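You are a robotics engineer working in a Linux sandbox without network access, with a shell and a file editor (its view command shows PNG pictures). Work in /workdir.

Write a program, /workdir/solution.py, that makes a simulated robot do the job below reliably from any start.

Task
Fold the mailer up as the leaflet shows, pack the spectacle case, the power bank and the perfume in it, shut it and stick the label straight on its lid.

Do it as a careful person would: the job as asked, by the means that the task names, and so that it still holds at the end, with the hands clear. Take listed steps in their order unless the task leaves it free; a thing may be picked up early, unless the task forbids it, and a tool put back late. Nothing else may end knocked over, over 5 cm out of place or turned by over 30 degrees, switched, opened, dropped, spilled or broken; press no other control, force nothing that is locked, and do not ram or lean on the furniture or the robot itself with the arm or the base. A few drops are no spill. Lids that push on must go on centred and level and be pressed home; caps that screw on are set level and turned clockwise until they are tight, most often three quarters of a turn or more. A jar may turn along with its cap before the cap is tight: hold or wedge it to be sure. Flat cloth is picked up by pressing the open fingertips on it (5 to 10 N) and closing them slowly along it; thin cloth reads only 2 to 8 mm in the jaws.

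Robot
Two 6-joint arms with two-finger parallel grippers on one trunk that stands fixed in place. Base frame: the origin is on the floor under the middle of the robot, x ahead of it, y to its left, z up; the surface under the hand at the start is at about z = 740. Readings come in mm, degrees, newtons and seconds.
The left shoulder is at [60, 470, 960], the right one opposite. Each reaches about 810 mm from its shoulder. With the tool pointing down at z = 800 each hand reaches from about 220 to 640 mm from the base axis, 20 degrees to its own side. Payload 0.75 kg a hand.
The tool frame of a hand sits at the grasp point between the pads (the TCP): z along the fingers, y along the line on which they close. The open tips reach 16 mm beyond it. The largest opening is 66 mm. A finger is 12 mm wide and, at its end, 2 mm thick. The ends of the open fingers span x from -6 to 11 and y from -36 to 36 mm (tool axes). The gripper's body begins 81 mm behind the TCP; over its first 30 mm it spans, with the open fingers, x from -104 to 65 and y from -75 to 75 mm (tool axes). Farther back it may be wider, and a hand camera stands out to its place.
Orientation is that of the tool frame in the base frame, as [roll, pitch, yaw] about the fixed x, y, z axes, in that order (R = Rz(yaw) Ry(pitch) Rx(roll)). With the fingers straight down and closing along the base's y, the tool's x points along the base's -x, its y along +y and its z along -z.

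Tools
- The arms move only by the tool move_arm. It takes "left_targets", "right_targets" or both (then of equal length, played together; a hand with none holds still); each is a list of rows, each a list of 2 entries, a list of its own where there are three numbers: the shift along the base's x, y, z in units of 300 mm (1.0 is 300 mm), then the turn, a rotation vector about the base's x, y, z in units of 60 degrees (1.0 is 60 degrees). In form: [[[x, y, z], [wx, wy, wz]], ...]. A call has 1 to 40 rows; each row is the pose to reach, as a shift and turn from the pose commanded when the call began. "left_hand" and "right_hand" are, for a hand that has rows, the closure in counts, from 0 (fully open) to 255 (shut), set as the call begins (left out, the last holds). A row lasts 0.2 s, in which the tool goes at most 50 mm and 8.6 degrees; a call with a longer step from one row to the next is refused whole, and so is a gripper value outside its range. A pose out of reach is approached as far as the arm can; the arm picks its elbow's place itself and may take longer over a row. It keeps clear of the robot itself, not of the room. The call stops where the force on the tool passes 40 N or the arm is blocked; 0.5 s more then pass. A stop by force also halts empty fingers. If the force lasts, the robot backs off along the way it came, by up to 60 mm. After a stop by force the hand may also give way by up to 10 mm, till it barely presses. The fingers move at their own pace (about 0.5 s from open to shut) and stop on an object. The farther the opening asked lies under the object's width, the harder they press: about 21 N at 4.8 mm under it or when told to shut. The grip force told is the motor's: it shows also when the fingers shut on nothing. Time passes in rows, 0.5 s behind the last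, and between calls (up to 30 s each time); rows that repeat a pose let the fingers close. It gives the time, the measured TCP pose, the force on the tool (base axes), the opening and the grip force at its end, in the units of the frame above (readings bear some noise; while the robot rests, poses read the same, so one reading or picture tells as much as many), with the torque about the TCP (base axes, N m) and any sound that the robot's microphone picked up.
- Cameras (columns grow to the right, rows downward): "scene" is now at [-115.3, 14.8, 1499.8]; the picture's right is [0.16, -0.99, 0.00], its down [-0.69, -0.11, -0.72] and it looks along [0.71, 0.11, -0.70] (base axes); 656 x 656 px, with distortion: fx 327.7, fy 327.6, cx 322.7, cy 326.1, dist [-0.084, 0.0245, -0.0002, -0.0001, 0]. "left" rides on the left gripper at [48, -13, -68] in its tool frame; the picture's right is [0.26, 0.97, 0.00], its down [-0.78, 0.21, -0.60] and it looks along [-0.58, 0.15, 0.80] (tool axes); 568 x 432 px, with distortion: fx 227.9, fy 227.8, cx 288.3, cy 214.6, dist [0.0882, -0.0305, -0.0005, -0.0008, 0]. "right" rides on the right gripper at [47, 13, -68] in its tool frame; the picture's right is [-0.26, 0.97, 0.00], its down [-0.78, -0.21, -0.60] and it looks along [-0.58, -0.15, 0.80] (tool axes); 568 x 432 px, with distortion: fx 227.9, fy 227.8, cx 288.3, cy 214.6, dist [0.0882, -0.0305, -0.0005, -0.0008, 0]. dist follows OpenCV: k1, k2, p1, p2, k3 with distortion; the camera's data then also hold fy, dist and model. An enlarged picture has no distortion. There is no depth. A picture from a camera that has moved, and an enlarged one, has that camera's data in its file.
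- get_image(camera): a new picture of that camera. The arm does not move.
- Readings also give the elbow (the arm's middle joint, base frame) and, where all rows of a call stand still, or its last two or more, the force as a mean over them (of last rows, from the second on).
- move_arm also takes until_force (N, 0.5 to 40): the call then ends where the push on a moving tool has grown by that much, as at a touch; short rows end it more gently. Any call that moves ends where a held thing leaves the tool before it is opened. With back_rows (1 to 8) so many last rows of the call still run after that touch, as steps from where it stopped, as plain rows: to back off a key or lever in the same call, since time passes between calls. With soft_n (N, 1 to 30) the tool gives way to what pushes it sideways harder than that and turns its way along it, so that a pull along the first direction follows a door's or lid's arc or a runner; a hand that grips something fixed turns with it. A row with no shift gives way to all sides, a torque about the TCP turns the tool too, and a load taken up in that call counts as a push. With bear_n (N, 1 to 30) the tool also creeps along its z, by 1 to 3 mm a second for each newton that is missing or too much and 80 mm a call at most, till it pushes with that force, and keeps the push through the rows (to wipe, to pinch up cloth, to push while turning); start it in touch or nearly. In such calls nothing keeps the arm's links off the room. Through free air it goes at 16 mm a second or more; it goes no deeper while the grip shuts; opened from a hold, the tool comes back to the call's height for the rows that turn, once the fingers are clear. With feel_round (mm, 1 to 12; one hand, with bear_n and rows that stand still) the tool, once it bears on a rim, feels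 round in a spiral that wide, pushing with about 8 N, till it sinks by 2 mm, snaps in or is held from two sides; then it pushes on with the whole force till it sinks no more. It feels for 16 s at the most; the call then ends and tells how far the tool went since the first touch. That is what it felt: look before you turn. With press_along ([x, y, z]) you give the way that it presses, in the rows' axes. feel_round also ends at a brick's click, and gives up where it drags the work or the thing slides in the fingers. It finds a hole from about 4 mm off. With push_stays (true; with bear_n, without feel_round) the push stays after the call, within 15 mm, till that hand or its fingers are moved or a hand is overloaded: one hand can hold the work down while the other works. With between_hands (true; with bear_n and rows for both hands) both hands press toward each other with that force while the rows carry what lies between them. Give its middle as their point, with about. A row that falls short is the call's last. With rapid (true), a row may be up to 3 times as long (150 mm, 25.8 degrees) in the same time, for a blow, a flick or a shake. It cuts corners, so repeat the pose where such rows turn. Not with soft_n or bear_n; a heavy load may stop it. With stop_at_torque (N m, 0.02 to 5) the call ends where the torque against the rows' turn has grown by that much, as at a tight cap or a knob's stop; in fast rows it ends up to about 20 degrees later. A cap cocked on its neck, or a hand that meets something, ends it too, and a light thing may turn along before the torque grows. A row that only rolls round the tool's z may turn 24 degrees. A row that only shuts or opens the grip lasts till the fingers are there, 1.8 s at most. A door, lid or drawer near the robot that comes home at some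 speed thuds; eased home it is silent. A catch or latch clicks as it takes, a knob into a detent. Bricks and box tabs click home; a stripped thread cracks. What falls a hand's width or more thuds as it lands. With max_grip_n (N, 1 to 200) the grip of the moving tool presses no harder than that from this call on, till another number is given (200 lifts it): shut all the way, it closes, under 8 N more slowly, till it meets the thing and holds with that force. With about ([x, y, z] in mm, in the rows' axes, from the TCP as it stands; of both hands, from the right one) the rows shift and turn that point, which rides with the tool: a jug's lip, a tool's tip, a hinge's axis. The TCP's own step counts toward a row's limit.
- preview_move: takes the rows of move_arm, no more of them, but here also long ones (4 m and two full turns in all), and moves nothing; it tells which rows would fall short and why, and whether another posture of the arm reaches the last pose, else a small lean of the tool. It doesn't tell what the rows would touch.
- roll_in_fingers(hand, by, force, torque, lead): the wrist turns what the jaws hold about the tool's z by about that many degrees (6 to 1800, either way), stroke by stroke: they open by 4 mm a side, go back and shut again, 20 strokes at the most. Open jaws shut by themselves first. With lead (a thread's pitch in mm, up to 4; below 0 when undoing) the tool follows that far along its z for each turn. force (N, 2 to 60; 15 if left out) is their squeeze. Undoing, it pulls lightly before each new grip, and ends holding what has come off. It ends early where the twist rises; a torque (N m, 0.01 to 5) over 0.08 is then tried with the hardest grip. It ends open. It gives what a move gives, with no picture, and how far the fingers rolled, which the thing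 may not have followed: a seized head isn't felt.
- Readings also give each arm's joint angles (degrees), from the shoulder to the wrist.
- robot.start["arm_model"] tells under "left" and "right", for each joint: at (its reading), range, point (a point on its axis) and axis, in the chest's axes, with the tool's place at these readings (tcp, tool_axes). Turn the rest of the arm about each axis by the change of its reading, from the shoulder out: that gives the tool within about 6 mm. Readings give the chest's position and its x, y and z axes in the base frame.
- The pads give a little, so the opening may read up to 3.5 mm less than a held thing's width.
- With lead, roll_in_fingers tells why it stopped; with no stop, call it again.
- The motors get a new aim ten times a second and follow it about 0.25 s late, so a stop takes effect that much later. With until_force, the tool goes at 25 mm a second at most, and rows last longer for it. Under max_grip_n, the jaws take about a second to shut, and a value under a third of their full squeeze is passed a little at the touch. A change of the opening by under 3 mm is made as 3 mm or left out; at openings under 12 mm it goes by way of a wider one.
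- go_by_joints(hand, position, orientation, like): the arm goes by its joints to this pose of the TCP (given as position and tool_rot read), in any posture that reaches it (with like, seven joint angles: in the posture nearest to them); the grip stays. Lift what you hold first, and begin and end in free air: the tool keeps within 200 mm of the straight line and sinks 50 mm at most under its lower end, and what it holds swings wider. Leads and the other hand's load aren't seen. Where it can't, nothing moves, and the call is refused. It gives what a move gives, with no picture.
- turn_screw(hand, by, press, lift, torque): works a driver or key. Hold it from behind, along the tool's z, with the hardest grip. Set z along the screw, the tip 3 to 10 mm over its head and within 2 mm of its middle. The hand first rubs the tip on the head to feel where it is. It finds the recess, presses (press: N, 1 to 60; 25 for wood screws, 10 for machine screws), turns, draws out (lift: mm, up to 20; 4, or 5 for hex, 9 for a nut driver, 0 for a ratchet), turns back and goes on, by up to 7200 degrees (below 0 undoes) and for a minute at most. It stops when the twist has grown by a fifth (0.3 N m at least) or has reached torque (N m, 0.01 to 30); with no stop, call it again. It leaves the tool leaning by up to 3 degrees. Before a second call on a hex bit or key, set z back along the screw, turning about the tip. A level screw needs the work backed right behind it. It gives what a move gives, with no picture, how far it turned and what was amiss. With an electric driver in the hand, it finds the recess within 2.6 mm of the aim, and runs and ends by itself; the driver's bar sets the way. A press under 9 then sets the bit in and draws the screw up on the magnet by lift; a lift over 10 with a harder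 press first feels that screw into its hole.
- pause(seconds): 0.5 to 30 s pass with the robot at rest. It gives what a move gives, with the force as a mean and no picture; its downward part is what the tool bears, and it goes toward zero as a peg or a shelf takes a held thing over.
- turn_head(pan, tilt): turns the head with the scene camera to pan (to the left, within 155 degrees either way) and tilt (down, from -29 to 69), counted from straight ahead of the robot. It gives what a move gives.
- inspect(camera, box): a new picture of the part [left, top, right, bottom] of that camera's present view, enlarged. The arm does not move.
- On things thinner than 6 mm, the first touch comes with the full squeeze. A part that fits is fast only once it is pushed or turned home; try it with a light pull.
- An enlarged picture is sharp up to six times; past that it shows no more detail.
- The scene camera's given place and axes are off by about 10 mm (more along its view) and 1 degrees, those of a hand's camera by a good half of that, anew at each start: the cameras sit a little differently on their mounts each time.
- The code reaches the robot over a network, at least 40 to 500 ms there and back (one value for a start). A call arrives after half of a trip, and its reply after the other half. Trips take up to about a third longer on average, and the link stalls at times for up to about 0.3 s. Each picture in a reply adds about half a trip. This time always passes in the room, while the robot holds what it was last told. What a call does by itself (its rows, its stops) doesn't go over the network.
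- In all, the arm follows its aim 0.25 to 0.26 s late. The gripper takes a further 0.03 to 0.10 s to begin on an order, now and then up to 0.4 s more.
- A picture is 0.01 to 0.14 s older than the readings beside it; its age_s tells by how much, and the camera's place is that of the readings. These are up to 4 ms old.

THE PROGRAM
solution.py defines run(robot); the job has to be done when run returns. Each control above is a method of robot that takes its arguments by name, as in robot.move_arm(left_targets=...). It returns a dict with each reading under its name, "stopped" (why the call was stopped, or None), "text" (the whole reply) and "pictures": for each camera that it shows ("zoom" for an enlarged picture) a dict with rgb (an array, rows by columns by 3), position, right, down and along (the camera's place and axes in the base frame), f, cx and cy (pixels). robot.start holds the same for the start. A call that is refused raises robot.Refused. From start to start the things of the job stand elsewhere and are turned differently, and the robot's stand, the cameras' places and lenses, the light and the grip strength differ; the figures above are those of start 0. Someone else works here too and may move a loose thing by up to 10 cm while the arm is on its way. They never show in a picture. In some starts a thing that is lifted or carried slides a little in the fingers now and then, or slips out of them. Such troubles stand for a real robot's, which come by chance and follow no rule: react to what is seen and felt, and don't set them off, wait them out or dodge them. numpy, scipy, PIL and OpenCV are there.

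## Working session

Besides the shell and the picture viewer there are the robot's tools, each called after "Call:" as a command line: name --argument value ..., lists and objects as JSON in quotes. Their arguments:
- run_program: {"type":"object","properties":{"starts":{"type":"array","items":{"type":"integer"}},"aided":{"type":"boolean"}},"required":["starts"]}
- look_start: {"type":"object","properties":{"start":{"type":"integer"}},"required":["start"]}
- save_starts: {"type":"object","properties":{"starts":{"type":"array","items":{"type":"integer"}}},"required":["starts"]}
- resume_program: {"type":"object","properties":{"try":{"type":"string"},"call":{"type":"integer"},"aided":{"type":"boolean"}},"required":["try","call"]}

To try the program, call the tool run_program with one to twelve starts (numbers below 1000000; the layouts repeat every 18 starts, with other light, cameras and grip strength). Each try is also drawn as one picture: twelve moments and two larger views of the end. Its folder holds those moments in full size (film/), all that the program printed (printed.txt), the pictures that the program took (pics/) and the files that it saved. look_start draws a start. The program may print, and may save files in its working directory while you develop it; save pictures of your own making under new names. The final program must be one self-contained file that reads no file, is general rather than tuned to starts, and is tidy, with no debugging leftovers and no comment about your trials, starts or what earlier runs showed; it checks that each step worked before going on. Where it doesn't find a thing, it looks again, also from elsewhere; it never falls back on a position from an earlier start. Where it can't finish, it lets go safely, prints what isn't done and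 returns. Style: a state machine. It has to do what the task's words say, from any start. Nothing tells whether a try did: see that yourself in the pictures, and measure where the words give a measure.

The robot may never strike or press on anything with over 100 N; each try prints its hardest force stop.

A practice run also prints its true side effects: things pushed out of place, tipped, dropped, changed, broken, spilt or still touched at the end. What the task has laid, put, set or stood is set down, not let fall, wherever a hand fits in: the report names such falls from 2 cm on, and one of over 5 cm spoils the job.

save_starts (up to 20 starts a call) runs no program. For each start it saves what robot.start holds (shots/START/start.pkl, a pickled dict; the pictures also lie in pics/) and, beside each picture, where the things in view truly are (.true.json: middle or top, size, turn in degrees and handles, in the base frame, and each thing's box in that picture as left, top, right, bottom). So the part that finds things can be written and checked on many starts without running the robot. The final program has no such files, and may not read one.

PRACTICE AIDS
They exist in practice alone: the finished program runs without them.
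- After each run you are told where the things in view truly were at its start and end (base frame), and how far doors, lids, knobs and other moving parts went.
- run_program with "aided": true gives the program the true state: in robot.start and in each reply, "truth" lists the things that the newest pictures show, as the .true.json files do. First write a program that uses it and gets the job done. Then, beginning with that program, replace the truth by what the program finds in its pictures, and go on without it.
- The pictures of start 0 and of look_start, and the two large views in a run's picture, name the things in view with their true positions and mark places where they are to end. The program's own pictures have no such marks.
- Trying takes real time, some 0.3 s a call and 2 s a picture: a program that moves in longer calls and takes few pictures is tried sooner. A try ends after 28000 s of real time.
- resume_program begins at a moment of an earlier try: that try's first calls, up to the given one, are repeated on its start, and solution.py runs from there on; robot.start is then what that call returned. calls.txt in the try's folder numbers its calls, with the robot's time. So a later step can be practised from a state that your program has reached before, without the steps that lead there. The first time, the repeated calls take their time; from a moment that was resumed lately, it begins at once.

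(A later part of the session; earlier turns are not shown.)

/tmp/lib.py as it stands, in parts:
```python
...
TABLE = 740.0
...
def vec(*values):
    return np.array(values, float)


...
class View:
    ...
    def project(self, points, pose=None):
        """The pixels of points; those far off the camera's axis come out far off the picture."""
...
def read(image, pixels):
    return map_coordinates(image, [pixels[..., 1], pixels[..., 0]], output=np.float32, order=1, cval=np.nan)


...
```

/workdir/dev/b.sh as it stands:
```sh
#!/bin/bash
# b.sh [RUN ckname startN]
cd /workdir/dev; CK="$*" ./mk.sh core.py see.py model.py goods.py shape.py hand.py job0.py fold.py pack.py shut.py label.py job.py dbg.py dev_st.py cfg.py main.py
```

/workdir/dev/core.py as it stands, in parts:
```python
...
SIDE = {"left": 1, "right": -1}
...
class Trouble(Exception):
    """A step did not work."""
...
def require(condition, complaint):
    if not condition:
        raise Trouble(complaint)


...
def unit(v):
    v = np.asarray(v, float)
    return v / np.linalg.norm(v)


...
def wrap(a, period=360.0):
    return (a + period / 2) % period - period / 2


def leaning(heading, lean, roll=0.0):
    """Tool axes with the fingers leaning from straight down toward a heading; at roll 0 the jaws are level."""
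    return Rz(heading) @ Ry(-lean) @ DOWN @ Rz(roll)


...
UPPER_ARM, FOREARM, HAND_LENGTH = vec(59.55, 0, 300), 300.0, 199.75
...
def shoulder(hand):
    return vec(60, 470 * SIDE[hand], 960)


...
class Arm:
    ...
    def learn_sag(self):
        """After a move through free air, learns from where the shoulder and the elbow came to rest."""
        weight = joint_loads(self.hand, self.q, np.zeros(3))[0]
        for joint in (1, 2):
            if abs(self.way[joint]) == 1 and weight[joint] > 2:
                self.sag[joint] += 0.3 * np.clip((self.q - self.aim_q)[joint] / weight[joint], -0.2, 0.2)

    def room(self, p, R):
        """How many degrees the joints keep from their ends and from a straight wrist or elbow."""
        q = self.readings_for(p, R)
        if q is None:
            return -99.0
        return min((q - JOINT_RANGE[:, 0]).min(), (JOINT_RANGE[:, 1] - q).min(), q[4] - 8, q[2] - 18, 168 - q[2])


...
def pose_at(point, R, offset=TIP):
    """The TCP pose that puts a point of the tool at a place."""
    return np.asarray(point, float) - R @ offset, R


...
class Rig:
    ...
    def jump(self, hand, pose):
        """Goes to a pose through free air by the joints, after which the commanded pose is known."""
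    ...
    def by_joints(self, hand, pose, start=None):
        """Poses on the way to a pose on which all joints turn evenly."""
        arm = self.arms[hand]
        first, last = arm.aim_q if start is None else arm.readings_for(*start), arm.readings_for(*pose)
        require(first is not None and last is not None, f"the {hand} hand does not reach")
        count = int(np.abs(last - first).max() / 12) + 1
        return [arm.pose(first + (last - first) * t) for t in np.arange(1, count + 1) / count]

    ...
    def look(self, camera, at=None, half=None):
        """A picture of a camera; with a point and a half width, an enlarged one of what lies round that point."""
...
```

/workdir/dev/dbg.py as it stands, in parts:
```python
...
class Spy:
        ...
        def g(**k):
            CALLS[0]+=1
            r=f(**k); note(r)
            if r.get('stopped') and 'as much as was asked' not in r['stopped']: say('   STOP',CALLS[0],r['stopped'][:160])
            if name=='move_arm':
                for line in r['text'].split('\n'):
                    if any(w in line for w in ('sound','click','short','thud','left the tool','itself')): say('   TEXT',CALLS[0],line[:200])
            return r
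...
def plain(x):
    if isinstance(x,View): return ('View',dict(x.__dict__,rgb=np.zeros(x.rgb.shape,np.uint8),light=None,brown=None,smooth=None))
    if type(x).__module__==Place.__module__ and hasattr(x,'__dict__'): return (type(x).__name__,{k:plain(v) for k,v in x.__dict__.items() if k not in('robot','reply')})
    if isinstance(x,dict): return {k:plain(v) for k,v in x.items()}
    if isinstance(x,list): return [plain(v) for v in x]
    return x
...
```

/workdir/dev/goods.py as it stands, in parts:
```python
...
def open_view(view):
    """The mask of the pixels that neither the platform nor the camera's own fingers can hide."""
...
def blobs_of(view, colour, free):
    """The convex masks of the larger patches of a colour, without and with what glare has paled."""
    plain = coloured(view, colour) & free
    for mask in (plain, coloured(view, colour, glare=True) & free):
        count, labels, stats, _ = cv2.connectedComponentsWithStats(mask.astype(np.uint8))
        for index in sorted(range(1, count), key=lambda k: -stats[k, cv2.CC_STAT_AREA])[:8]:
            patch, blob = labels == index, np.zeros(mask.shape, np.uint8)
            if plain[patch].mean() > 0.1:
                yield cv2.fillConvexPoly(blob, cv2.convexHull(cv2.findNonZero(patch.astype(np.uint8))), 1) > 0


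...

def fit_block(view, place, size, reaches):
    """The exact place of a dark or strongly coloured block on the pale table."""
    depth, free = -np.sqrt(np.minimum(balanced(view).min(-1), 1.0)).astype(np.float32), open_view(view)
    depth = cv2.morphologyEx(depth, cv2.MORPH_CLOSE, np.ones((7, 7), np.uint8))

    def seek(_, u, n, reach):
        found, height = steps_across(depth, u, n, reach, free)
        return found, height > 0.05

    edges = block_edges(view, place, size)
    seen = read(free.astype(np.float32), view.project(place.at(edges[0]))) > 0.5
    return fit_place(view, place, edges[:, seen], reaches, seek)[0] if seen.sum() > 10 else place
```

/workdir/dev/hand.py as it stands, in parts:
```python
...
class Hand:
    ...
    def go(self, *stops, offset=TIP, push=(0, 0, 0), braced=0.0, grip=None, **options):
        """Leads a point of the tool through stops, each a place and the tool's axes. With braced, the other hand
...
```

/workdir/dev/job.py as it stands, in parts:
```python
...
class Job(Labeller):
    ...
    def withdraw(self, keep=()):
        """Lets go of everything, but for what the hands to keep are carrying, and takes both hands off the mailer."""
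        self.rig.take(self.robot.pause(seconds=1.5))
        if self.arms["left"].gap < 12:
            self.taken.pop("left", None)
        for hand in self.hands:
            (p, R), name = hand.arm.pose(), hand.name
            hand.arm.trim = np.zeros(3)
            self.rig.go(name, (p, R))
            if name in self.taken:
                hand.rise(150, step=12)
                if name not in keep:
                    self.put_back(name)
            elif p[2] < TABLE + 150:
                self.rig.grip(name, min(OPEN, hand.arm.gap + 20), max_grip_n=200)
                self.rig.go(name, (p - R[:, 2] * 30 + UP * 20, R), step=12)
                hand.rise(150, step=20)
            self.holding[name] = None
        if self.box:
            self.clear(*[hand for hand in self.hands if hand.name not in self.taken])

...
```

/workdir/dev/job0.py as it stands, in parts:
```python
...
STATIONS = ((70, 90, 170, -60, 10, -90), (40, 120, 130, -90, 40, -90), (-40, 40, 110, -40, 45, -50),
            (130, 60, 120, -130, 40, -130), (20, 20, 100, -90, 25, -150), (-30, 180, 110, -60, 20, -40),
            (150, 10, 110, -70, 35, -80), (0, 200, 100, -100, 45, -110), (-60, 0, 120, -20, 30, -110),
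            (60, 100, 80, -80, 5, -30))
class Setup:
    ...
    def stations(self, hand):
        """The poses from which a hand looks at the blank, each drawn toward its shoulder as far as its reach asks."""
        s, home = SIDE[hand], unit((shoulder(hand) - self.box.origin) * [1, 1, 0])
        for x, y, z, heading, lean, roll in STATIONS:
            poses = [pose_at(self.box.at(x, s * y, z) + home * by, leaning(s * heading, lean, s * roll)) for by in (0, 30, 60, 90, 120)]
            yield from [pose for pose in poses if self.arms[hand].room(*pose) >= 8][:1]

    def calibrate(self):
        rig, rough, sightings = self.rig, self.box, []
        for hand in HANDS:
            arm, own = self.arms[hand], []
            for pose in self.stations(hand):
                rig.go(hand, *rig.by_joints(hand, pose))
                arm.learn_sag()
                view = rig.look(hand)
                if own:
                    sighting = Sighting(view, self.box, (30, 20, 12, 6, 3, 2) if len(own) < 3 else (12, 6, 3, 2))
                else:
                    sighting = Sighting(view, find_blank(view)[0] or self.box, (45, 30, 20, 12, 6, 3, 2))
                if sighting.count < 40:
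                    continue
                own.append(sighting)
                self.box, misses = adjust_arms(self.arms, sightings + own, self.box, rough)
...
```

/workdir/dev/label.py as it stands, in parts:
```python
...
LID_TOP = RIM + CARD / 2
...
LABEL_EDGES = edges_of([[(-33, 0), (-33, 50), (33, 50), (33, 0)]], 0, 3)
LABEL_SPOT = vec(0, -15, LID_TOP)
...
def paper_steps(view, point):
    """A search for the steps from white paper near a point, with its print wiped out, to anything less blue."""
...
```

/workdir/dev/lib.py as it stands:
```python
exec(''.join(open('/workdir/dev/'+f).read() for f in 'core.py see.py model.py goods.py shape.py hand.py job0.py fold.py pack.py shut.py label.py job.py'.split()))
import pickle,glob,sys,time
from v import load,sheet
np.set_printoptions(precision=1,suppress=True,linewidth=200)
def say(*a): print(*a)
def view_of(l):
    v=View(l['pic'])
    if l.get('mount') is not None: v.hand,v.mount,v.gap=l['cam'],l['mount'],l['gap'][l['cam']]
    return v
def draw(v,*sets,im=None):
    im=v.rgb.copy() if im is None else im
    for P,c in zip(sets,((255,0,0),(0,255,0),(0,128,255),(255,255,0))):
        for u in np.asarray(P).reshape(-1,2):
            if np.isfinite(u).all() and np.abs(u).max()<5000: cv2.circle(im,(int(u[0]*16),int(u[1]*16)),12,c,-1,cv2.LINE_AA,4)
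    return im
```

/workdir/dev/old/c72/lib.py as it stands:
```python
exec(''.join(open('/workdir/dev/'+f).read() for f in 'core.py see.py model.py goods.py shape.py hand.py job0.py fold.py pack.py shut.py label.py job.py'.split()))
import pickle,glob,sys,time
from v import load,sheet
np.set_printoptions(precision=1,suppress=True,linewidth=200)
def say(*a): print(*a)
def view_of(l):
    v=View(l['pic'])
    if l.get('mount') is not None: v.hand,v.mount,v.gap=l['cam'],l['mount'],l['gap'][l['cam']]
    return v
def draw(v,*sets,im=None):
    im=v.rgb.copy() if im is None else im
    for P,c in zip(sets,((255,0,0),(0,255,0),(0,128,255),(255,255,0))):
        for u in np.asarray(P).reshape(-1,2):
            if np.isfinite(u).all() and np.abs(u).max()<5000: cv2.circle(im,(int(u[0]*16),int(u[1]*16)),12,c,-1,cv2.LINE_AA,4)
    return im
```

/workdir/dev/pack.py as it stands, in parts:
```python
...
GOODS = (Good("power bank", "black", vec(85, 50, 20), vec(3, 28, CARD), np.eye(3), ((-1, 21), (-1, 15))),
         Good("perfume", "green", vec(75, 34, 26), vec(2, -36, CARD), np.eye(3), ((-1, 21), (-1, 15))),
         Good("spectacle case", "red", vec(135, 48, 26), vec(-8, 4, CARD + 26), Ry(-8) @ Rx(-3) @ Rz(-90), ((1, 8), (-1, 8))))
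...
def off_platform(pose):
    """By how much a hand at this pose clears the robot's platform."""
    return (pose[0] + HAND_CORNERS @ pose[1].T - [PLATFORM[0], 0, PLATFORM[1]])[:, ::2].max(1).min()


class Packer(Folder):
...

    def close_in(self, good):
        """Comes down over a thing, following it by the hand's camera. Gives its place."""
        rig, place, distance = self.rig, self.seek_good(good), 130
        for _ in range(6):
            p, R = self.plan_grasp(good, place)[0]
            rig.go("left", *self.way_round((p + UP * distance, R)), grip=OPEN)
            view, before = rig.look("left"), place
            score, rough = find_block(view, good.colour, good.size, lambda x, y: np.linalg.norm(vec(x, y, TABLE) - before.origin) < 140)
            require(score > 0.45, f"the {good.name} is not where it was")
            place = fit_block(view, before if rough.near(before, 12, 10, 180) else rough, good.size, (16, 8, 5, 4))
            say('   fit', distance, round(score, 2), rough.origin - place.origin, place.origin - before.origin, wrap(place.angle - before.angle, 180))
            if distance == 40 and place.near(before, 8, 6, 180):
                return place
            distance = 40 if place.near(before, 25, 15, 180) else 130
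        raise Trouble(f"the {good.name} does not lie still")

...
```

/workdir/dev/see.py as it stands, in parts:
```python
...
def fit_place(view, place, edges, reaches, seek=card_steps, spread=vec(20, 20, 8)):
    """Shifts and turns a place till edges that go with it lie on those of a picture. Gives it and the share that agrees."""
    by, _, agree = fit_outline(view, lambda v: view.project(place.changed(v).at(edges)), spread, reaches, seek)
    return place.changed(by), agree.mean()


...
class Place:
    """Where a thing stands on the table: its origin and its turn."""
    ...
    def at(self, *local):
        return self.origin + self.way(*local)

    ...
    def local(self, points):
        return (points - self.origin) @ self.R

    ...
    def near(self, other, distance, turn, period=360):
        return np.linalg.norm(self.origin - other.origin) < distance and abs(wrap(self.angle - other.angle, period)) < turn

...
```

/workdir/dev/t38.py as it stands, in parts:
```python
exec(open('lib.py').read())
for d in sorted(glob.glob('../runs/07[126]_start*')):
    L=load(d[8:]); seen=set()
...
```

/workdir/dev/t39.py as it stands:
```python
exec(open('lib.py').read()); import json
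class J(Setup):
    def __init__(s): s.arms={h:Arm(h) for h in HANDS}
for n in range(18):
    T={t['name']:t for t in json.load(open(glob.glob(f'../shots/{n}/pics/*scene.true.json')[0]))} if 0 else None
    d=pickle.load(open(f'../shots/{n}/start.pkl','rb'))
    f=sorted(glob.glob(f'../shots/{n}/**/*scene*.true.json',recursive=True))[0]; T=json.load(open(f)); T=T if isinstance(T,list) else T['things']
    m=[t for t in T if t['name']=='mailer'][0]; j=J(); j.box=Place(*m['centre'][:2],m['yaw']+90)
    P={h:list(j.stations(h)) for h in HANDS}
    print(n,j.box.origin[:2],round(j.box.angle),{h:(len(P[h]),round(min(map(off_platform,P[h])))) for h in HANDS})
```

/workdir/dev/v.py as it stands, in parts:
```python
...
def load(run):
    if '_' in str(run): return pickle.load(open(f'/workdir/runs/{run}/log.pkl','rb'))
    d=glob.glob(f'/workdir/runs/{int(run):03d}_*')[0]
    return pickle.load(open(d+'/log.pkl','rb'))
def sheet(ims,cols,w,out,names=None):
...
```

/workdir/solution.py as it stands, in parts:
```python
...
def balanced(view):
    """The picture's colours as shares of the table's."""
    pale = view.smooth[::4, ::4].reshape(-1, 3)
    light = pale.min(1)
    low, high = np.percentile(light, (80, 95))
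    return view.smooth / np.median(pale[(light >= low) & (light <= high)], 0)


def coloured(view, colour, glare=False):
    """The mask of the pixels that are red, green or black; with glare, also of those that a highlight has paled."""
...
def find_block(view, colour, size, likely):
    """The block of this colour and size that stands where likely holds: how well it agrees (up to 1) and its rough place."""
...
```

```bash
cd /workdir/dev && cat v.py; python3 v.py 077_start11 2 600 "[65,66,69,70]"; cat label.py
```

```text
import sys,pickle,glob,numpy as np,cv2
from PIL import Image
sys.path.insert(0,'/workdir/dev')
def load(run):
    if '_' in str(run): return pickle.load(open(f'/workdir/runs/{run}/log.pkl','rb'))
    d=glob.glob(f'/workdir/runs/{int(run):03d}_*')[0]
    return pickle.load(open(d+'/log.pkl','rb'))
def sheet(ims,cols,w,out,names=None):
    T=[]
    for i,im in enumerate(ims):
        im=cv2.resize(np.ascontiguousarray(im),(w,int(im.shape[0]*w/im.shape[1])),interpolation=cv2.INTER_AREA)
        if names: cv2.putText(im,str(names[i]),(3,14),cv2.FONT_HERSHEY_SIMPLEX,0.5,(255,255,0),1,cv2.LINE_AA)
        T.append(im)
    rows=[]
    for i in range(0,len(T),cols):
        r=T[i:i+cols]; h=max(t.shape[0] for t in r)
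        r=[np.pad(t,((0,h-t.shape[0]),(0,0),(0,0))) for t in r]+[np.zeros((h,w,3),np.uint8)]*(cols-len(r))
        rows.append(np.hstack(r))
    Image.fromarray(np.vstack(rows)).save(out)
if __name__=='__main__':
    L=load(sys.argv[1]); cols=int(sys.argv[2]); w=int(sys.argv[3])
    idx=eval(sys.argv[4]) if len(sys.argv)>4 else range(len(L))
    sheet([L[i]['pic']['rgb'] for i in idx],cols,w,'/workdir/pics/v.png',[f"{i} {L[i]['name']}" for i in idx])
    print(len(L))
72


# ---------------------------------------------------------------- the label

FEEDER_TOP = TABLE + 75.3
LID_TOP = RIM + CARD / 2
STRIP = 100 / 3                 # the label bends across its length, at about each third
LABEL_EDGES = edges_of([[(-33, 0), (-33, 50), (33, 50), (33, 0)]], 0, 3)
LABEL_SPOT = vec(0, -15, LID_TOP)
RAILING = -680                  # how far to the right a hand may go


def paper_steps(view, point):
    """A search for the steps from white paper near a point, with its print wiped out, to anything less blue."""
    size = int(3 * view.focal[0] / np.linalg.norm(point - view.pose[0])) * 2 + 1
    blue, free = np.sqrt(cv2.morphologyEx(view.smooth[..., 2], cv2.MORPH_CLOSE, np.ones((size, size), np.uint8)) / 255), open_view(view)

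    def seek(_, u, n, reach):
        found, height = steps_across(blue, u, n, reach, free)
        return found, height > 0.025

    return seek


def find_label(view):
    """How well a label on its dark feeder agrees with the picture at best (up to 1), and its rough place there."""
    step, half = 3.0, 54
    grid = level_grid((20, -760), (880, 60), FEEDER_TOP, step)
    light = np.clip(view.sample(balanced(view).mean(-1), grid), 0.45, 0.75)
    pale = np.where(view.sample(open_view(view).astype(np.float32), grid) > 0.5, (light - 0.6) / 0.15, 0).astype(np.float32)
    best = 0.0, None
    for angle in range(-180, 180, 4):
        x, y, _ = np.moveaxis(level_grid((-half * step,) * 2, (half * step + 1,) * 2, 0, step) @ Rz(angle), -1, 0)
        label, top = (np.abs(x) < 33) & (np.abs(y) < 50), (np.abs(x - 57) < 51) & (np.abs(y) < 59)
        round_it = (np.abs(x - 90) < 50) & (np.abs(y) < 85) & ~top
        parts = ((label, 0.35), (top & (x > 34), -0.3), (top & ~label & (x < 34), -0.15), (round_it, 0.2))
        score = cv2.matchTemplate(pale, sum(part * weight / part.sum() for part, weight in parts).astype(np.float32), cv2.TM_CCORR)
        row, column = np.unravel_index(np.argmax(score), score.shape)
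        if score[row, column] > best[0]:
            best = score[row, column], Place(*grid[row + half, column + half, :2], angle, FEEDER_TOP)
    return best


class LabelGrip:
    """A pinch of one end of the label. The fingers lie in that end's plane, slanted from the label's short way."""

    def __init__(self, end, slant, side):
        self.end, self.hinge = end, Crease((-22, end * STRIP / 2, 0), (0, end, 0), 0)
        self.tip = self.hinge.point(0, 21.5)
        self.R = axes(Rz(-end * slant)[:, 0], UP * side)

    def pose(self, place, bend, by=(0, 0, 0)):
        """The hand's pose for a label that lies at a place with the pinched end bent up, shifted in the label's axes."""
        return pose_at(place.at(self.hinge.carry(bend, self.tip) + by), place.R @ self.hinge.turn(bend) @ self.R)

    def hanging(self, pose, values):
        """The label's edges in a hand at this pose, by its slip (x, y, turn), its twist and the droop of its free thirds."""
        edges = LABEL_EDGES
        for y, droop in ((-STRIP / 2, 3 + values[5]), (STRIP / 2, 10 + values[4])):
            hinge = Crease((0, self.end * y, 0), (0, -self.end, 0), 0)
            edges = np.where(self.end * LABEL_EDGES[:1, :, 1:2] < y, hinge.carry(-droop, edges), edges)
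        local = Place(*values[:3], 0).at((edges - self.tip) @ Ry(values[3]).T)
        return pose[0] + (TIP + local @ self.R) @ pose[1].T

    def slipped(self, values):
        """Takes note of how the label has slipped between the fingers."""
        back = Rz(-values[2])
        self.tip, self.R = self.tip - back @ vec(values[0], values[1], 0), back @ self.R


class Labeller(Shutter):
    """Peels the label off its feeder with the right hand and sticks it on the lid."""

    def __init__(self, robot):
        super().__init__(robot)
        self.pinch = None

    def seek_label(self):
        for view in self.views("right", vec(400, -350, FEEDER_TOP), 270):
            score, place = find_label(view)
            say('   label', view.hand, round(score, 2), place and place.origin, place and place.angle)
            if score > 0.65:
                return fit_place(view, place, LABEL_EDGES, (8, 5, 3), paper_steps(view, place.origin))[0]
        raise Trouble("the label is not in sight")

    def label_goal(self, grip):
        return Place(*self.box.at(LABEL_SPOT)[:2], self.box.angle + 90 * (1 + grip.end), TABLE + LID_TOP)

    def plan_peel(self, place):
        """The best pinch of the label, and the angle to which it bends the label's end."""
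        arm, best = self.arms["right"], (-np.inf, None)
        for end, slant, side, bend in product((-1, 1), (90, 70, 110, 50), (1, -1), (15, 22, 30, 40, 50)):
            grip = LabelGrip(end, slant, side)
            p, R = grip.pose(place, bend)
            low = p - R[:, 2] * 15 - UP * 10 * np.sin(np.radians(bend)), R
            poses = [low, (p, R), (p + UP * 100, R)] + [grip.pose(self.label_goal(grip), 30, by) for by in (0 * UP, vec(0, end * 60, 100))]
            room = min(arm.room(*pose) for pose in poses)
            score = min(room, 22) - 0.4 * bend - 0.1 * abs(slant - 90) - 20 * (end > 0) + (R[:, 0] @ place.R[:, 0] > 0)
            if room > 5 and min(map(off_platform, poses)) > 5 and (low[0] + HAND_CORNERS @ R.T)[:, 1].min() > RAILING:
                best = max(best, (score, (grip, bend)), key=lambda pair: pair[0])
        if best[1] is None:
            raise Trouble("no pinch reaches the label")
        return best[1]

    def peel_label(self):
        """Closes in on the label by the hand's camera, pinches one end and peels it off toward the other."""
        rig, place = self.rig, self.seek_label()
        grip, bend = self.plan_peel(place)
        say('   plan', grip.end, bend, grip.R[:, 2], grip.R[:, 1], self.arms['right'].readings_for(*grip.pose(place, bend)))
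        p, R = grip.pose(place, bend)
        above = p - R[:, 2] * 25 + UP * 55 + R[:, 0] * (20 if R[:, 0] @ place.R[:, 0] > 0 else -25)
        rig.go("right", *rig.over("right", (above, R), FEEDER_TOP + 110), (above, R), grip=OPEN)
        before = place
        view = rig.look("right")
        place, share = fit_place(view, place, LABEL_EDGES, (16, 10, 5, 3), paper_steps(view, place.origin), vec(20, 20, 8, 5))
        say('   fit', round(share, 2), place.origin - before.origin, place.angle - before.angle)
        if share < 0.4:
            raise Trouble("the label is not where it was")
        normal, gap = grip.hinge.turn(bend) @ UP, 16 + 0.45 * bend

        def under(angle, opening, below=0.0, back=0.0):
            """The pose in which the lower finger carries the label's edge at this angle."""
            edge = grip.hinge.point(angle, STRIP) - grip.hinge.point(bend, STRIP)
            return grip.pose(place, bend, edge + normal * (opening / 2 - below) - grip.hinge.turn(bend) @ grip.R[:, 2] * back)

        start = under(0, gap, 6, 28)
        rig.go("right", (start[0] + UP * 45, start[1]), start, grip=gap)
        rig.settle("right")
        rig.go("right", under(0, gap, 6), step=8)
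        rig.settle("right")
        self.mark('round', self.right)
        rig.go("right", *[under(angle, gap) for angle in arc(0, bend, 10)], step=5)
        self.mark('bent', self.right)
        rig.go("right", under(bend, 12), grip=12)
        rig.go("right", under(bend, -3), grip=SHUT, rest=3)
        self.mark('pinched', self.right)
        for inward, up in ((1, 6), (4, 14), (7, 22), (10, 32)):
            rig.go("right", grip.pose(place, bend, (0, -grip.end * inward, up)), step=4)
            self.mark('peel', self.right)
            if np.linalg.norm(self.right.arm.force) > 17:
                raise Trouble("the label does not come off")
        self.pinch, self.taken["right"] = grip, grip.pose(place, bend)
        rig.shift("right", UP * 80, step=20)
        self.mark('peeled', self.right)

    def aim_label(self):
        """Holds the label over its place and measures how it sits in the fingers."""
        rig, grip, goal = self.rig, self.pinch, self.label_goal(self.pinch)
        for _ in range(3):
            pose = grip.pose(goal, 30, (0, -grip.end * 15, 68))
            rig.go("right", *rig.over("right", pose, self.right.arm.aim[0][2]), pose, step=25, rest=3)
            view, held = rig.look("scene", goal.at(0, 0, 40), 130), self.right.arm.pose()
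            values, _, agree = fit_outline(view, lambda v: view.project(grip.hanging(held, v)), vec(1, 1, 1.5, 2, 2, 1),
                                           (24, 14, 8, 4, 3), paper_steps(view, held[0]))
            say('   hang', values, round(agree.mean(), 2))
            if agree.mean() < 0.4:
                raise Trouble("the label is not in the hand")
            grip.slipped(values)
            if abs(values[2]) < 1.5:
                return 10 + values[4], 3 + values[5]
        raise Trouble("the label does not hold still in the fingers")

    def lay_label(self, droops):
        """Sets the label's far end on the lid and lays the rest down; the left hand holds it while the right lets go."""
        rig, grip, goal = self.rig, self.pinch, self.label_goal(self.pinch)
        slopes = np.radians(30 + np.cumsum(droops))

        def laid(share, up=0.0):
            return grip.pose(goal, 30, (0, -grip.end * STRIP * (1 - np.cos(share * slopes)).sum(), STRIP * np.sin(share * slopes).sum() + up))

        rig.go("right", laid(1, 8), step=10)
        rig.settle("right")
        self.mark('hover', self.right)
        for share in (1, 0.7, 0.4, 0.2, 0.04):
            rig.go("right", laid(share), step=5)
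            self.mark(f'lay{share}', self.right)
        R = leaning(-90, 25, 180)
        for y in (18, -10):
            self.left.hold(0, y, R, z=LID_TOP + 1, force=8)
            self.mark('held', self.left)
            if y > 0:
                self.left.let_go(LID_TOP + 30)
        p, S = grip.pose(goal, 30, grip.hinge.turn(30) @ UP * 4)
        rig.go("right", (p, S), grip=14, rest=2)
        del self.taken["right"]
        self.mark('open', self.right)
        for out in (6, 14, 40):
            rig.go("right", (p + goal.way(0, grip.end * out, 0), S), step=5)
            self.mark('out', self.right)
        rig.go("right", (p + goal.way(0, grip.end * 60, 100), S))
        self.left.let_go(LID_TOP + 30)
        self.park("right")
        self.mark('laid', self.left)

    def press_label(self):
        """Dabs the label on, from the end that sticks already to the other."""
        R = leaning(-90, 25, 180)
        for y, x in product((40, 20, 0, -20, -40), (0, -24, 24)):
            point = LABEL_SPOT + vec(x, y, 0)
            self.left.go((point + UP * 12, R), (point + UP * 4, R), (point, R), (point, R), (point, R), (point + UP * 8, R),
                         push=np.outer((0, 0, -2, -9, -9, 0), UP), step=12)
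        self.left.let_go(LID_TOP + 90)
        self.mark('pressed', self.left)

    def check_label(self):
        """Checks by sight that the label lies straight at its place on the shut lid."""
        self.covers["label"] = LABEL_SPOT + CORNERS * [90, 125, 0]
        view, goal = self.see().view, self.label_goal(self.pinch)
        place, share = fit_place(view, goal, LABEL_EDGES, (24, 12, 6, 3), paper_steps(view, goal.origin))
        say('   label at', self.box.local(place.origin), place.angle - goal.angle, round(share, 2))
        require(share > 0.5 and place.near(goal, 20, 5), "the label does not lie straight on the lid")
```

View /workdir/dev/pics/v.png

```text
The path /workdir/dev/pics/v.png does not exist. Please provide a valid path.
```

View /workdir/pics/v.png

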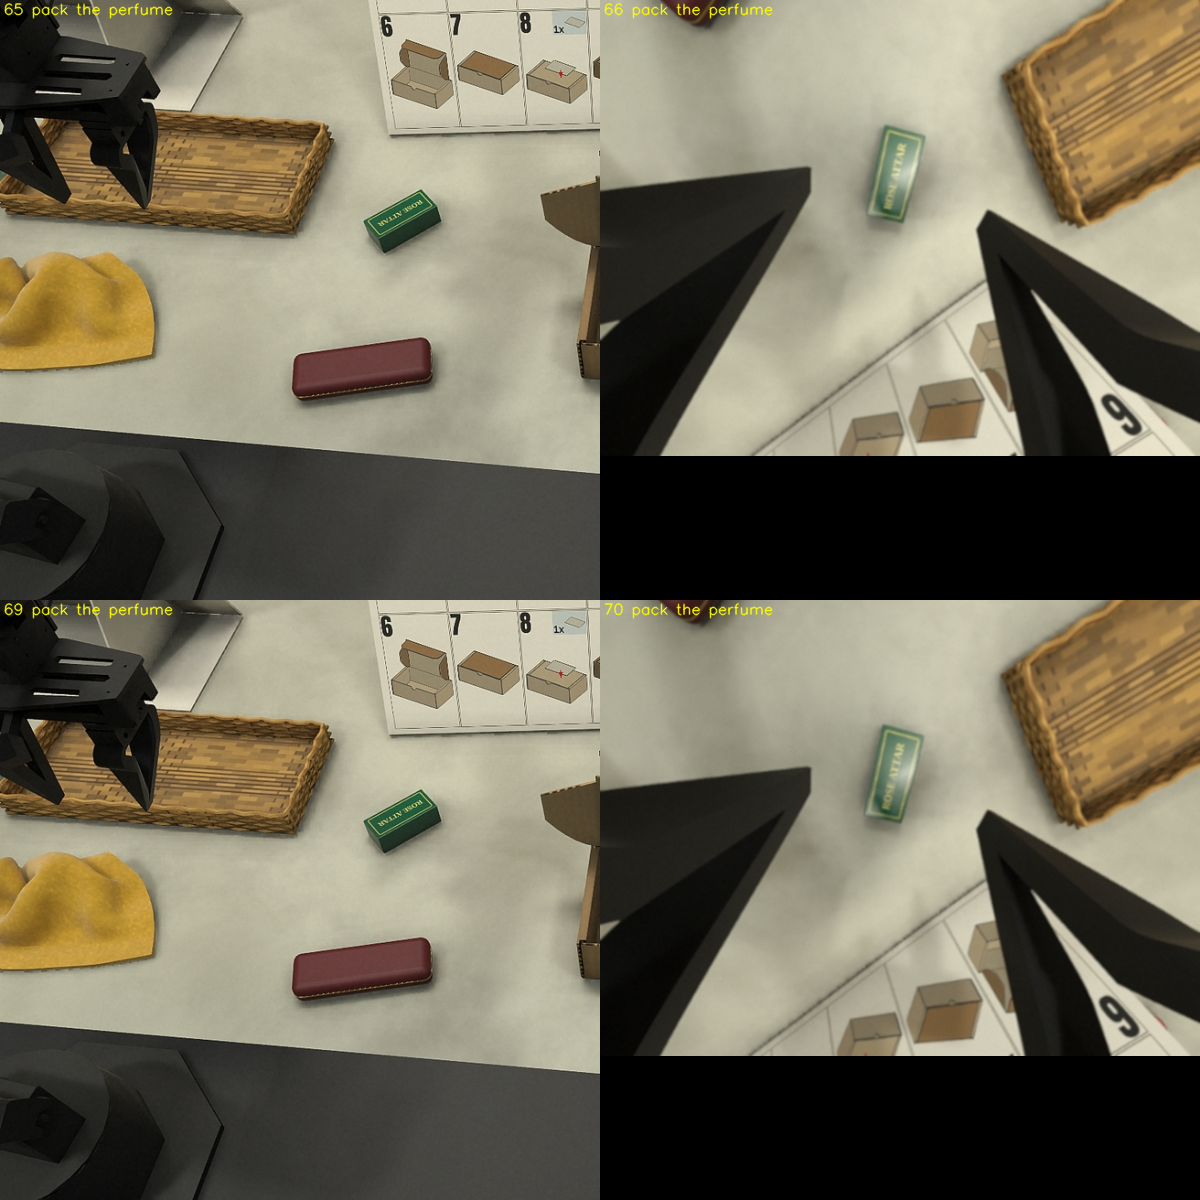

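```bash
cd /workdir/dev && cat > t41.py <<'E'
exec(open('lib.py').read())
ims=[]
for run,i in (('077_start11',66),('077_start11',70)):
    l=load(run)[i]; v=view_of(l); g=GOODS[1]; c=vec(*l['truth'][g.name]['centre'])
    sc,p=find_block(v,g.colour,g.size,lambda x,y:np.hypot(x-c[0],y-c[1])<140); print(sc,p and p.origin,c)
    u=v.project(c).ravel().astype(int); s=np.s_[u[1]-70:u[1]+70,u[0]-70:u[0]+70]
    b=balanced(v)
    ims+=[v.rgb[s],np.dstack([coloured(v,'green')[s]*255]*3).astype(np.uint8),np.dstack([coloured(v,'green',True)[s]*255]*3).astype(np.uint8),np.clip(128+1000*(b[...,1:2]-b[...,:1]).repeat(3,2)[s],0,255).astype(np.uint8)]
    print(b[u[1]-30:u[1]+50:8,u[0]]*100)
sheet(ims,4,280,'/workdir/pics/v.png')
E
python3 t41.py
```

```text
0.07997481108312343 [522.2 324.8 740. ] [502. 343. 753.]
[[50.1 66.9 61.8]
 [58.2 72.9 68.7]
 [65.8 77.1 72.8]
 [75.2 83.8 77.9]
 [72.9 81.6 78.8]
 [87.2 90.  77.8]
 [74.5 79.  67.1]
 [62.3 68.8 58.7]
 [24.  42.2 33.9]
 [48.2 54.2 51. ]]
0.0740625 [522.5 325.  740. ] [502. 343. 753.]
[[49.5 66.1 61.5]
 [57.2 71.9 68.1]
 [62.8 75.5 70.7]
 [72.6 81.7 74.7]
 [67.7 77.2 73.3]
 [85.7 88.1 74.7]
 [73.7 78.  65. ]
 [55.6 63.5 52.3]
 [21.6 40.6 32.2]
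 [44.2 51.3 47.2]]
```

View /workdir/pics/v.png

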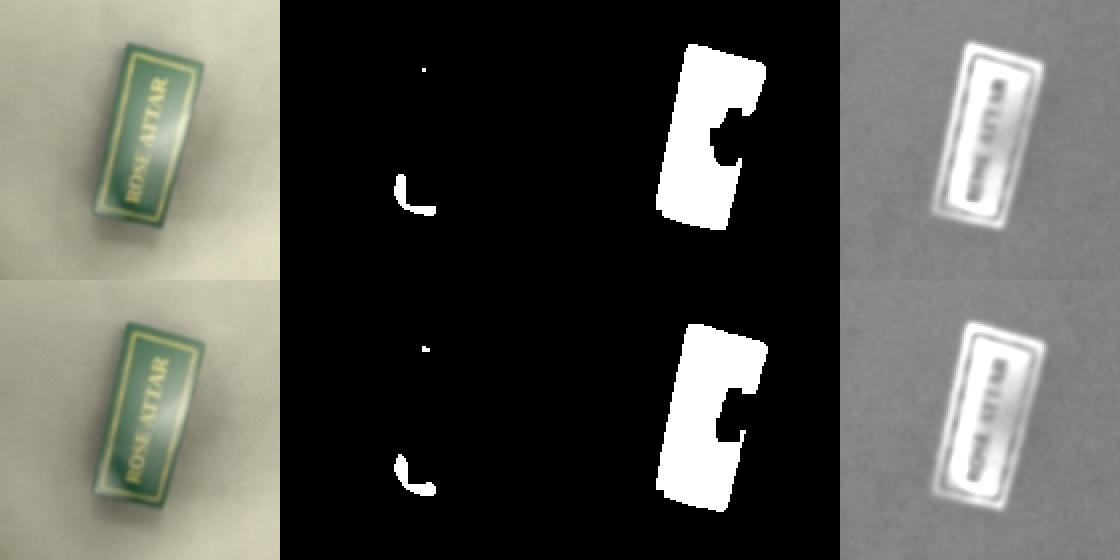

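```bash
cd /workdir/dev && cat > t42.py <<'E'
exec(open('lib.py').read())
ims=[]
for run,i in (('077_start6',119),('076_start2',-1)):
    L=load(run); 
    if i<0: i=max(k for k,l in enumerate(L) if 'shape' in l)
    l=L[i]; v=view_of(l); box=Place(*l['shape'][0])
    goal=Place(*box.at(LABEL_SPOT)[:2], box.angle, TABLE+LID_TOP)
    place, share = fit_place(v, goal, LABEL_EDGES, (24, 12, 6, 3), paper_steps(v, goal.origin))
    print(run,i,share,box.local(place.origin),place.angle-goal.angle)
    im=draw(v,v.project(place.at(LABEL_EDGES[0]))); u=v.project(place.origin).ravel().astype(int)
    ims.append(im[max(0,u[1]-170):u[1]+170,max(0,u[0]-170):u[0]+170])
sheet(ims,2,560,'/workdir/pics/v.png')
E
python3 t42.py; cat see.py | sed -n 60,175p
```

```text
077_start6 119 0.5 [ -2.9 -15.6  65.8] 1.8806327762535624
076_start2 118 0.7037037037037037 [ -3.  -19.   65.8] 2.8863325588424167

def as_edges(points, along, outward):
    """Edges as three sets of points: on the edges, a little along them and a little outside."""
    return np.array([points, np.add(points, 0.5 * np.array(along)), np.add(points, 0.5 * np.array(outward))])


def across(pixels):
    """The way outward across edges, from the pixels of their three sets of points."""
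    n = (pixels[1] - pixels[0])[:, ::-1] * [-1, 1]
    n /= np.linalg.norm(n, axis=1, keepdims=True) + 1e-9
    return n * np.sign(((pixels[2] - pixels[0]) * n).sum(1, keepdims=True) + 1e-12)


def steps_across(image, u, n, reach, usable=None):
    """Seeks, across each edge, the steepest drop of an image. Gives its pixels and its height."""
    steps = np.arange(-reach - 6, reach + 6.01, 0.5)
    line = u[:, None] + n[:, None] * steps[None, :, None]
    values = read(image, line)
    drop = np.nan_to_num(values[:, 10:-14] - values[:, 14:-10])
    if usable is not None:
        usable = read(usable.astype(np.float32), line) > 0.5
        drop *= usable[:, 24:] & usable[:, :-24]
    steps, rows = steps[12:-12], np.arange(len(u))
    k = np.argmax(drop * (1 - 0.3 * np.abs(steps) / reach), 1)
    before, best, after = (drop[rows, np.clip(k + i, 0, len(steps) - 1)] for i in (-1, 0, 1))
    fine = steps[k] + 0.25 * np.clip((before - after) / (before + after - 2 * best - 1e-9), -1, 1)
    return u + n * fine[:, None], best


def card_steps(view, u, n, reach):
    """Seeks the steps from brown card to a pale ground. Gives their pixels and which were found."""
    found, height = steps_across(view.brown, u, n, reach, view.light > 48)
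    return found, height > 0.035


def fit_outline(view, pixels_for, spread, reaches, seek=card_steps):
    """Finds the values at which edges lie on those of a picture; pixels_for turns values into the edges' pixels.

    Gives the values, their information matrix and which edge points agree."""
    values = np.zeros(len(spread))
    for reach in reaches:
        pixels = pixels_for(values)
        n = across(pixels)
        found, ok = seek(view, pixels[0], n, reach)

        def misses(v):
            return np.r_[((pixels_for(v)[0] - found) * n).sum(1) * ok, 0.5 * v / spread]

        fit = least_squares(misses, values, loss="soft_l1" if reach > 10 else "cauchy", f_scale=max(0.5, reach / 6),
                            max_nfev=12)
        values = fit.x
    return values, fit.jac.T @ fit.jac / 0.25, ok & (np.abs(fit.fun[:-len(spread)]) < 0.4 * reaches[-1])


def fit_place(view, place, edges, reaches, seek=card_steps, spread=vec(20, 20, 8)):
    """Shifts and turns a place till edges that go with it lie on those of a picture. Gives it and the share that agrees."""
    by, _, agree = fit_outline(view, lambda v: view.project(place.changed(v).at(edges)), spread, reaches, seek)
    return place.changed(by), agree.mean()


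# ---------------------------------------------------------------- the flat blank

CARD = 2.8
BLANK = [[(-121.5, 12), (-121.5, 94), (-119.6, 96), (-118, 124), (-104, 148), (-66.5, 148), (-62.3, 144)],
         [(-60.3, 150), (-60.3, 160)], [(-56, 162), (-53, 226), (-44, 226)], [(-18, 226), (18, 226)],
         [(44, 226), (53, 226), (56, 162)], [(62.3, 144), (66.5, 148), (104, 148), (118, 124), (119.6, 98)],
         [(128, 99), (130.5, 104), (137, 112.7), (147, 122.4), (161, 132), (174.5, 140), (211.5, 140), (231, 87.5)],
         [(240, 82), (274, 82), (281, 80.5), (288, 76), (293, 69), (295, 61), (295, 0)]]
SLOTS = [line for x in (-43.5, 18.5) for line in ([(x, 88.3), (x + 25, 88.3)], [(x + 25, 93), (x, 93)])]


def edges_of(lines, z, step=6.0):
    """Points along lines and their mirror images, with the way along and the way out (to the left of a line)."""
    points, along, outward = [], [], []
    for line in lines:
        for a, b in zip(np.array(line, float), np.array(line[1:], float)):
            count, d = max(1, int(np.linalg.norm(b - a) / step)), unit(b - a)
            for t in (np.arange(count) + 0.5) / count:
                for s in (1, -1):
                    points.append([*((a + t * (b - a)) * [1, s]), z])
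                    along.append([d[0], s * d[1], 0])
                    outward.append([-d[1], s * d[0], 0])
    return as_edges(points, along, outward)


class Place:
    """Where a thing stands on the table: its origin and its turn."""

    def __init__(self, x, y, angle, z=TABLE):
        self.origin, self.angle, self.R = vec(x, y, z), angle, Rz(angle)

    def at(self, *local):
        return self.origin + self.way(*local)

    def way(self, *local):
        return np.asarray(local if len(local) == 3 else local[0], float) @ self.R.T

    def local(self, points):
        return (points - self.origin) @ self.R

    def changed(self, by):
        """This place shifted along x and y, turned and, with a fourth value, raised."""
        return Place(self.origin[0] + by[0], self.origin[1] + by[1], self.angle + by[2], self.origin[2] + sum(by[3:]))

    def near(self, other, distance, turn, period=360):
        return np.linalg.norm(self.origin - other.origin) < distance and abs(wrap(self.angle - other.angle, period)) < turn

    def camera_seeing(self, other, pose):
        """The camera pose from which this place looks as the other does from the given pose."""
        return self.at(other.local(pose[0])), self.R @ other.R.T @ pose[1]


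def find_blank(view):
    """The rough place of the flat blank in a wide picture and how well its shape agrees (up to 1)."""
    step, half = 6.0, 52
    grid = level_grid((-150, -700), (1050, 800), TABLE, step)
```

View /workdir/pics/v.png

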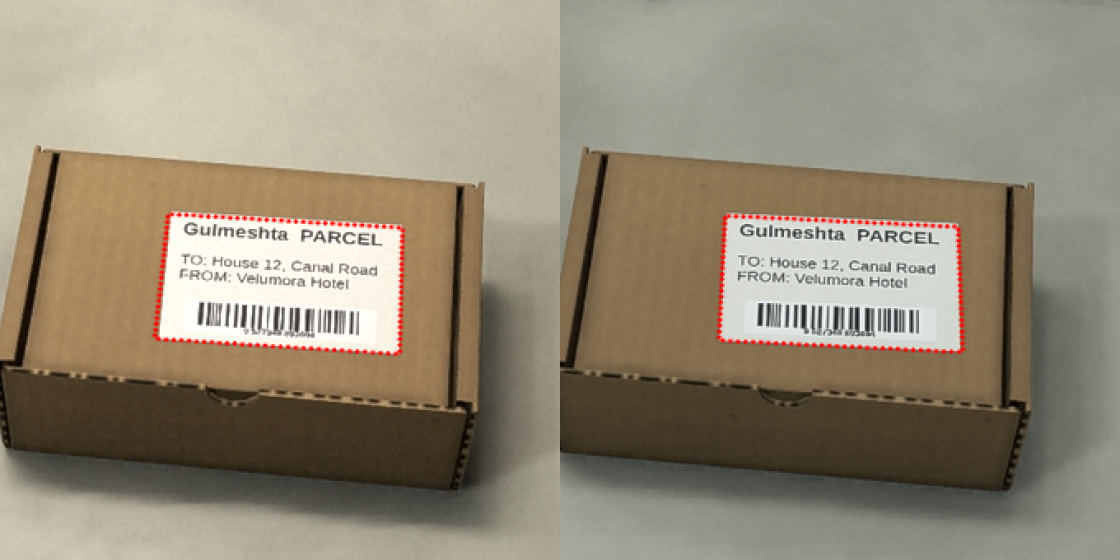

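```bash
cd /workdir/dev && python3 - <<'E'
import re
def sub(f,a,b):
    s=open(f).read(); assert s.count(a)==1,(f,a,s.count(a)); open(f,'w').write(s.replace(a,b))
sub('job0.py','''        """The poses from which a hand looks at the blank, each drawn toward its shoulder as far as its reach asks."""
        s, home = SIDE[hand], unit((shoulder(hand) - self.box.origin) * [1, 1, 0])
        for x, y, z, heading, lean, roll in STATIONS:
            poses = [pose_at(self.box.at(x, s * y, z) + home * by, leaning(s * heading, lean, s * roll)) for by in (0, 30, 60, 90, 120)]
            yield from [pose for pose in poses if self.arms[hand].room(*pose) >= 8][:1]
''','''        """The poses from which a hand looks at the blank, each drawn toward its shoulder as far as its reach asks."""
        s, home = SIDE[hand], unit((shoulder(hand) - self.box.origin) * [1, 1, 0])
        for x, y, z, heading, lean, roll in STATIONS:
            p, R = pose_at(self.box.at(x, s * y, z), leaning(s * heading, lean, s * roll))
            far = np.linalg.norm(p - R[:, 2] * HAND_LENGTH - shoulder(hand)) > 480
            poses = [(p + home * by, R) for by in ((0, 30, 60, 90, 120) if far else (0,))]
            yield from [pose for pose in poses if self.arms[hand].room(*pose) >= 8 and off_platform(pose) > 10][:1]
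''')
sub('job0.py','''                rig.go(hand, *rig.by_joints(hand, pose))
                arm.learn_sag()
''','''                before = arm.aim
                try:
                    rig.go(hand, *rig.by_joints(hand, pose))
                except Halt:
                    rig.jump(hand, before)
                    continue
                arm.learn_sag()
''')
sub('goods.py','''            if plain[patch].mean() > 0.1:''','''            if colour != "black" or plain[patch].mean() > 0.1:''')
sub('goods.py','''def fit_block(view, place, size, reaches):
    """The exact place of a dark or strongly coloured block on the pale table."""
    depth, free = -np.sqrt(np.minimum(balanced(view).min(-1), 1.0)).astype(np.float32), open_view(view)
    depth = cv2.morphologyEx(depth, cv2.MORPH_CLOSE, np.ones((7, 7), np.uint8))
''','''def fit_block(view, place, size, reaches):
    """The exact place of a dark or strongly coloured block on the pale table."""
    colours, free = balanced(view), open_view(view)
    depth = np.abs(colours[..., 0] - colours[..., 1]) - np.sqrt(np.minimum(colours.min(-1), 1.0))
    depth = cv2.morphologyEx(depth.astype(np.float32), cv2.MORPH_CLOSE, np.ones((7, 7), np.uint8))
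''')
sub('pack.py','''            view, before = rig.look("left"), place
            score, rough = find_block(view, good.colour, good.size, lambda x, y: np.linalg.norm(vec(x, y, TABLE) - before.origin) < 140)
            require(score > 0.45, f"the {good.name} is not where it was")
            place = fit_block(view, before if rough.near(before, 12, 10, 180) else rough, good.size, (16, 8, 5, 4))
            say('   fit', distance, round(score, 2), rough.origin - place.origin, place.origin - before.origin, wrap(place.angle - before.angle, 180))
''','''            before, place = place, self.sight_good(good, place)
            say('   fit', distance, place.origin - before.origin, wrap(place.angle - before.angle, 180))
''')
sub('pack.py','''    def close_in(self, good):''','''    def sight_good(self, good, last):
        """The place of a thing at or near its last one, by the hand's camera or else by the scene camera."""
        for camera in (("left",), ("scene", last.origin, 220)):
            view = self.rig.look(*camera)
            score, rough = find_block(view, good.colour, good.size, lambda x, y: np.linalg.norm(vec(x, y, TABLE) - last.origin) < 140)
            say('   sight', camera[0], round(score, 2))
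            if score > 0.45:
                return fit_block(view, last if rough.near(last, 12, 10, 180) else rough, good.size, (16, 8, 5, 4))
        raise Trouble(f"the {good.name} is not where it was")

    def close_in(self, good):''')
sub('label.py','''LABEL_EDGES, (24, 12, 6, 3), paper_steps(view, goal.origin))''','''LABEL_EDGES, (24, 12, 7), paper_steps(view, goal.origin))''')
sub('job.py','''            self.holding[name] = None
        if self.box:''','''            self.holding[name] = None
            self.rig.jump(name, hand.arm.aim)
        if self.box:''')
E
python3 t39.py | head -20; sed -i 's/07\[126\]_start/07[1267]_start/' t38.py; sed -i 's/or .076_start1.==d\[8:\]/or d[8:] in ("076_start1","077_start11")/' t38.py; time python3 t38.py
```

```text
0 [344. 144.] 5 {'left': (9, 25), 'right': (9, 30)}
1 [346.  21.] -35 {'left': (8, 107), 'right': (10, 18)}
2 [344.  54.] -32 {'left': (8, 105), 'right': (10, 21)}
3 [309.  -7.] -6 {'left': (9, 17), 'right': (9, 17)}
4 [301.  92.] -33 {'left': (9, 27), 'right': (9, 14)}
5 [298.   5.] 22 {'left': (9, 14), 'right': (9, 18)}
6 [369. 126.] 19 {'left': (8, 61), 'right': (8, 53)}
7 [281.  89.] -12 {'left': (9, 27), 'right': (10, 14)}
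8 [331.  29.] 5 {'left': (9, 25), 'right': (9, 25)}
9 [306.  65.] 21 {'left': (8, 18), 'right': (10, 25)}
10 [291.  51.] 27 {'left': (8, 27), 'right': (9, 17)}
11 [349.  44.] -14 {'left': (8, 97), 'right': (10, 25)}
12 [276.  -5.] -21 {'left': (10, 14), 'right': (7, 30)}
13 [326. -34.] 18 {'left': (10, 17), 'right': (8, 84)}
14 [314.  44.] 0 {'left': (8, 63), 'right': (10, 17)}
15 [329. -27.] -24 {'left': (9, 31), 'right': (9, 18)}
16 [349.  13.] 24 {'left': (9, 25), 'right': (9, 42)}
17 [318. -25.] -18 {'left': (9, 25), 'right': (9, 17)}
072_start0 16 scene spectacle case 0.71 [-10.7   4.4] 0.7 0.1
072_start0 69 left power bank 0.83 [-28.5 -20. ] 0.4 0.2
072_start0 83 left spectacle case 0.74 [-4.5  1.9] 0.7 0.1
072_start16 88 left spectacle case 0.69 [4.3 0.5] 0.3 0.1
072_start16 89 left spectacle case 0.63 [5.  2.7] 0.3 0.1
072_start16 90 left spectacle case 0.71 [4.5 1.9] -0.0 0.1
072_start16 92 left spectacle case 0.74 [4.6 1.9] 0.1 0.1
072_start3 20 scene spectacle case 0.23 [ 2.3 21.5] 0.4 0.2
072_start3 23 left power bank 0.62 [-0.5  3.1] -0.2 0.1
072_start3 23 left perfume 0.52 [-1.2  2.4] -0.6 0.1
072_start3 77 left power bank 0.79 [ 18.4 -15.6] 1.1 0.1
072_start5 19 scene spectacle case 0.72 [-6.   7.8] -4.0 0.1
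072_start8 19 scene spectacle case 0.72 [-1.3  1.9] -4.4 0.1
076_start1 18 scene power bank 0.94 [ 10.5 -13.8] 2.5 0.2
076_start1 18 scene perfume 0.92 [ 14.4 -14. ] -1.1 0.1
076_start1 18 scene spectacle case 0.77 [ 11.2 -14.6] -5.6 0.1
076_start1 20 left power bank 0.42 [-297.5  182.2] -21.9 0.1
076_start1 20 left perfume 0.77 [ 9.8 -6.4] -0.7 0.1
076_start1 20 left spectacle case 0.71 [12.9 -3.2] -0.1 0.1
076_start1 21 left power bank 0.92 [ 6.4 -9.1] 0.9 0.1
076_start1 21 left perfume 0.44 [-7.1 11.2] -19.7 0.1
076_start1 21 left spectacle case 0.83 [10.7 -3.4] -2.5 0.1
076_start1 22 left power bank 0.58 [ 8.2 -7.7] -0.9 0.1
076_start1 22 left perfume 0.78 [11.4 -6.1] -1.5 0.1
076_start1 22 left spectacle case 0.81 [ 9.1 -5. ] -1.8 0.1
076_start10 19 scene power bank 0.96 [12.  5.] -1.2 0.2
076_start10 19 scene spectacle case 0.78 [11.4 -1.2] 5.7 0.1
076_start2 18 scene power bank 0.96 [  3.6 -13.3] 0.4 0.2
076_start2 18 scene perfume 0.94 [  7. -14.] -0.1 0.1
076_start2 18 scene spectacle case 0.85 [  3.3 -12.6] -0.7 0.1
076_start2 70 left spectacle case 0.69 [ -0.6 -10.8] 1.3 0.1
076_start4 20 scene spectacle case 0.74 [-0.4 -8.9] 1.5 0.1
076_start9 18 scene perfume 0.93 [12.3 -2.8] -0.3 0.1
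076_start9 18 scene spectacle case 0.75 [10.4 -2.2] 5.2 0.1
076_start9 67 left perfume 0.89 [13.1 -0.9] -0.2 0.1
076_start9 73 left spectacle case 0.74 [10.8  0.1] -0.1 0.1
076_start9 74 left spectacle case 0.87 [-2.9 14.5] 0.5 0.1
077_start11 21 scene power bank 0.94 [ 2.4 -8.1] 2.9 0.2
077_start11 21 scene perfume 0.94 [ 1.8 -3.4] 0.7 0.1
077_start11 21 scene spectacle case 0.73 [6.4 0.1] 0.3 0.1
077_start11 60 left power bank 0.9 [-0.8 -0. ] 0.1 0.1
077_start11 61 left power bank 0.73 [-1.9 -0.9] -1.8 0.1
077_start11 66 left perfume 0.9 [-1.2  0.6] 0.0 0.1
077_start11 70 left perfume 0.9 [-0.9  0.7] -0.1 0.1
077_start6 20 scene spectacle case 0.68 [-6.7 -0.9] 0.5 0.1
real	0m16.648s
user	0m14.210s
sys	0m1.637s
```

```bash
cd /workdir/dev && ./b.sh && python3 d4.py | tail -1
```

```text
rows 1728 calls 264
```

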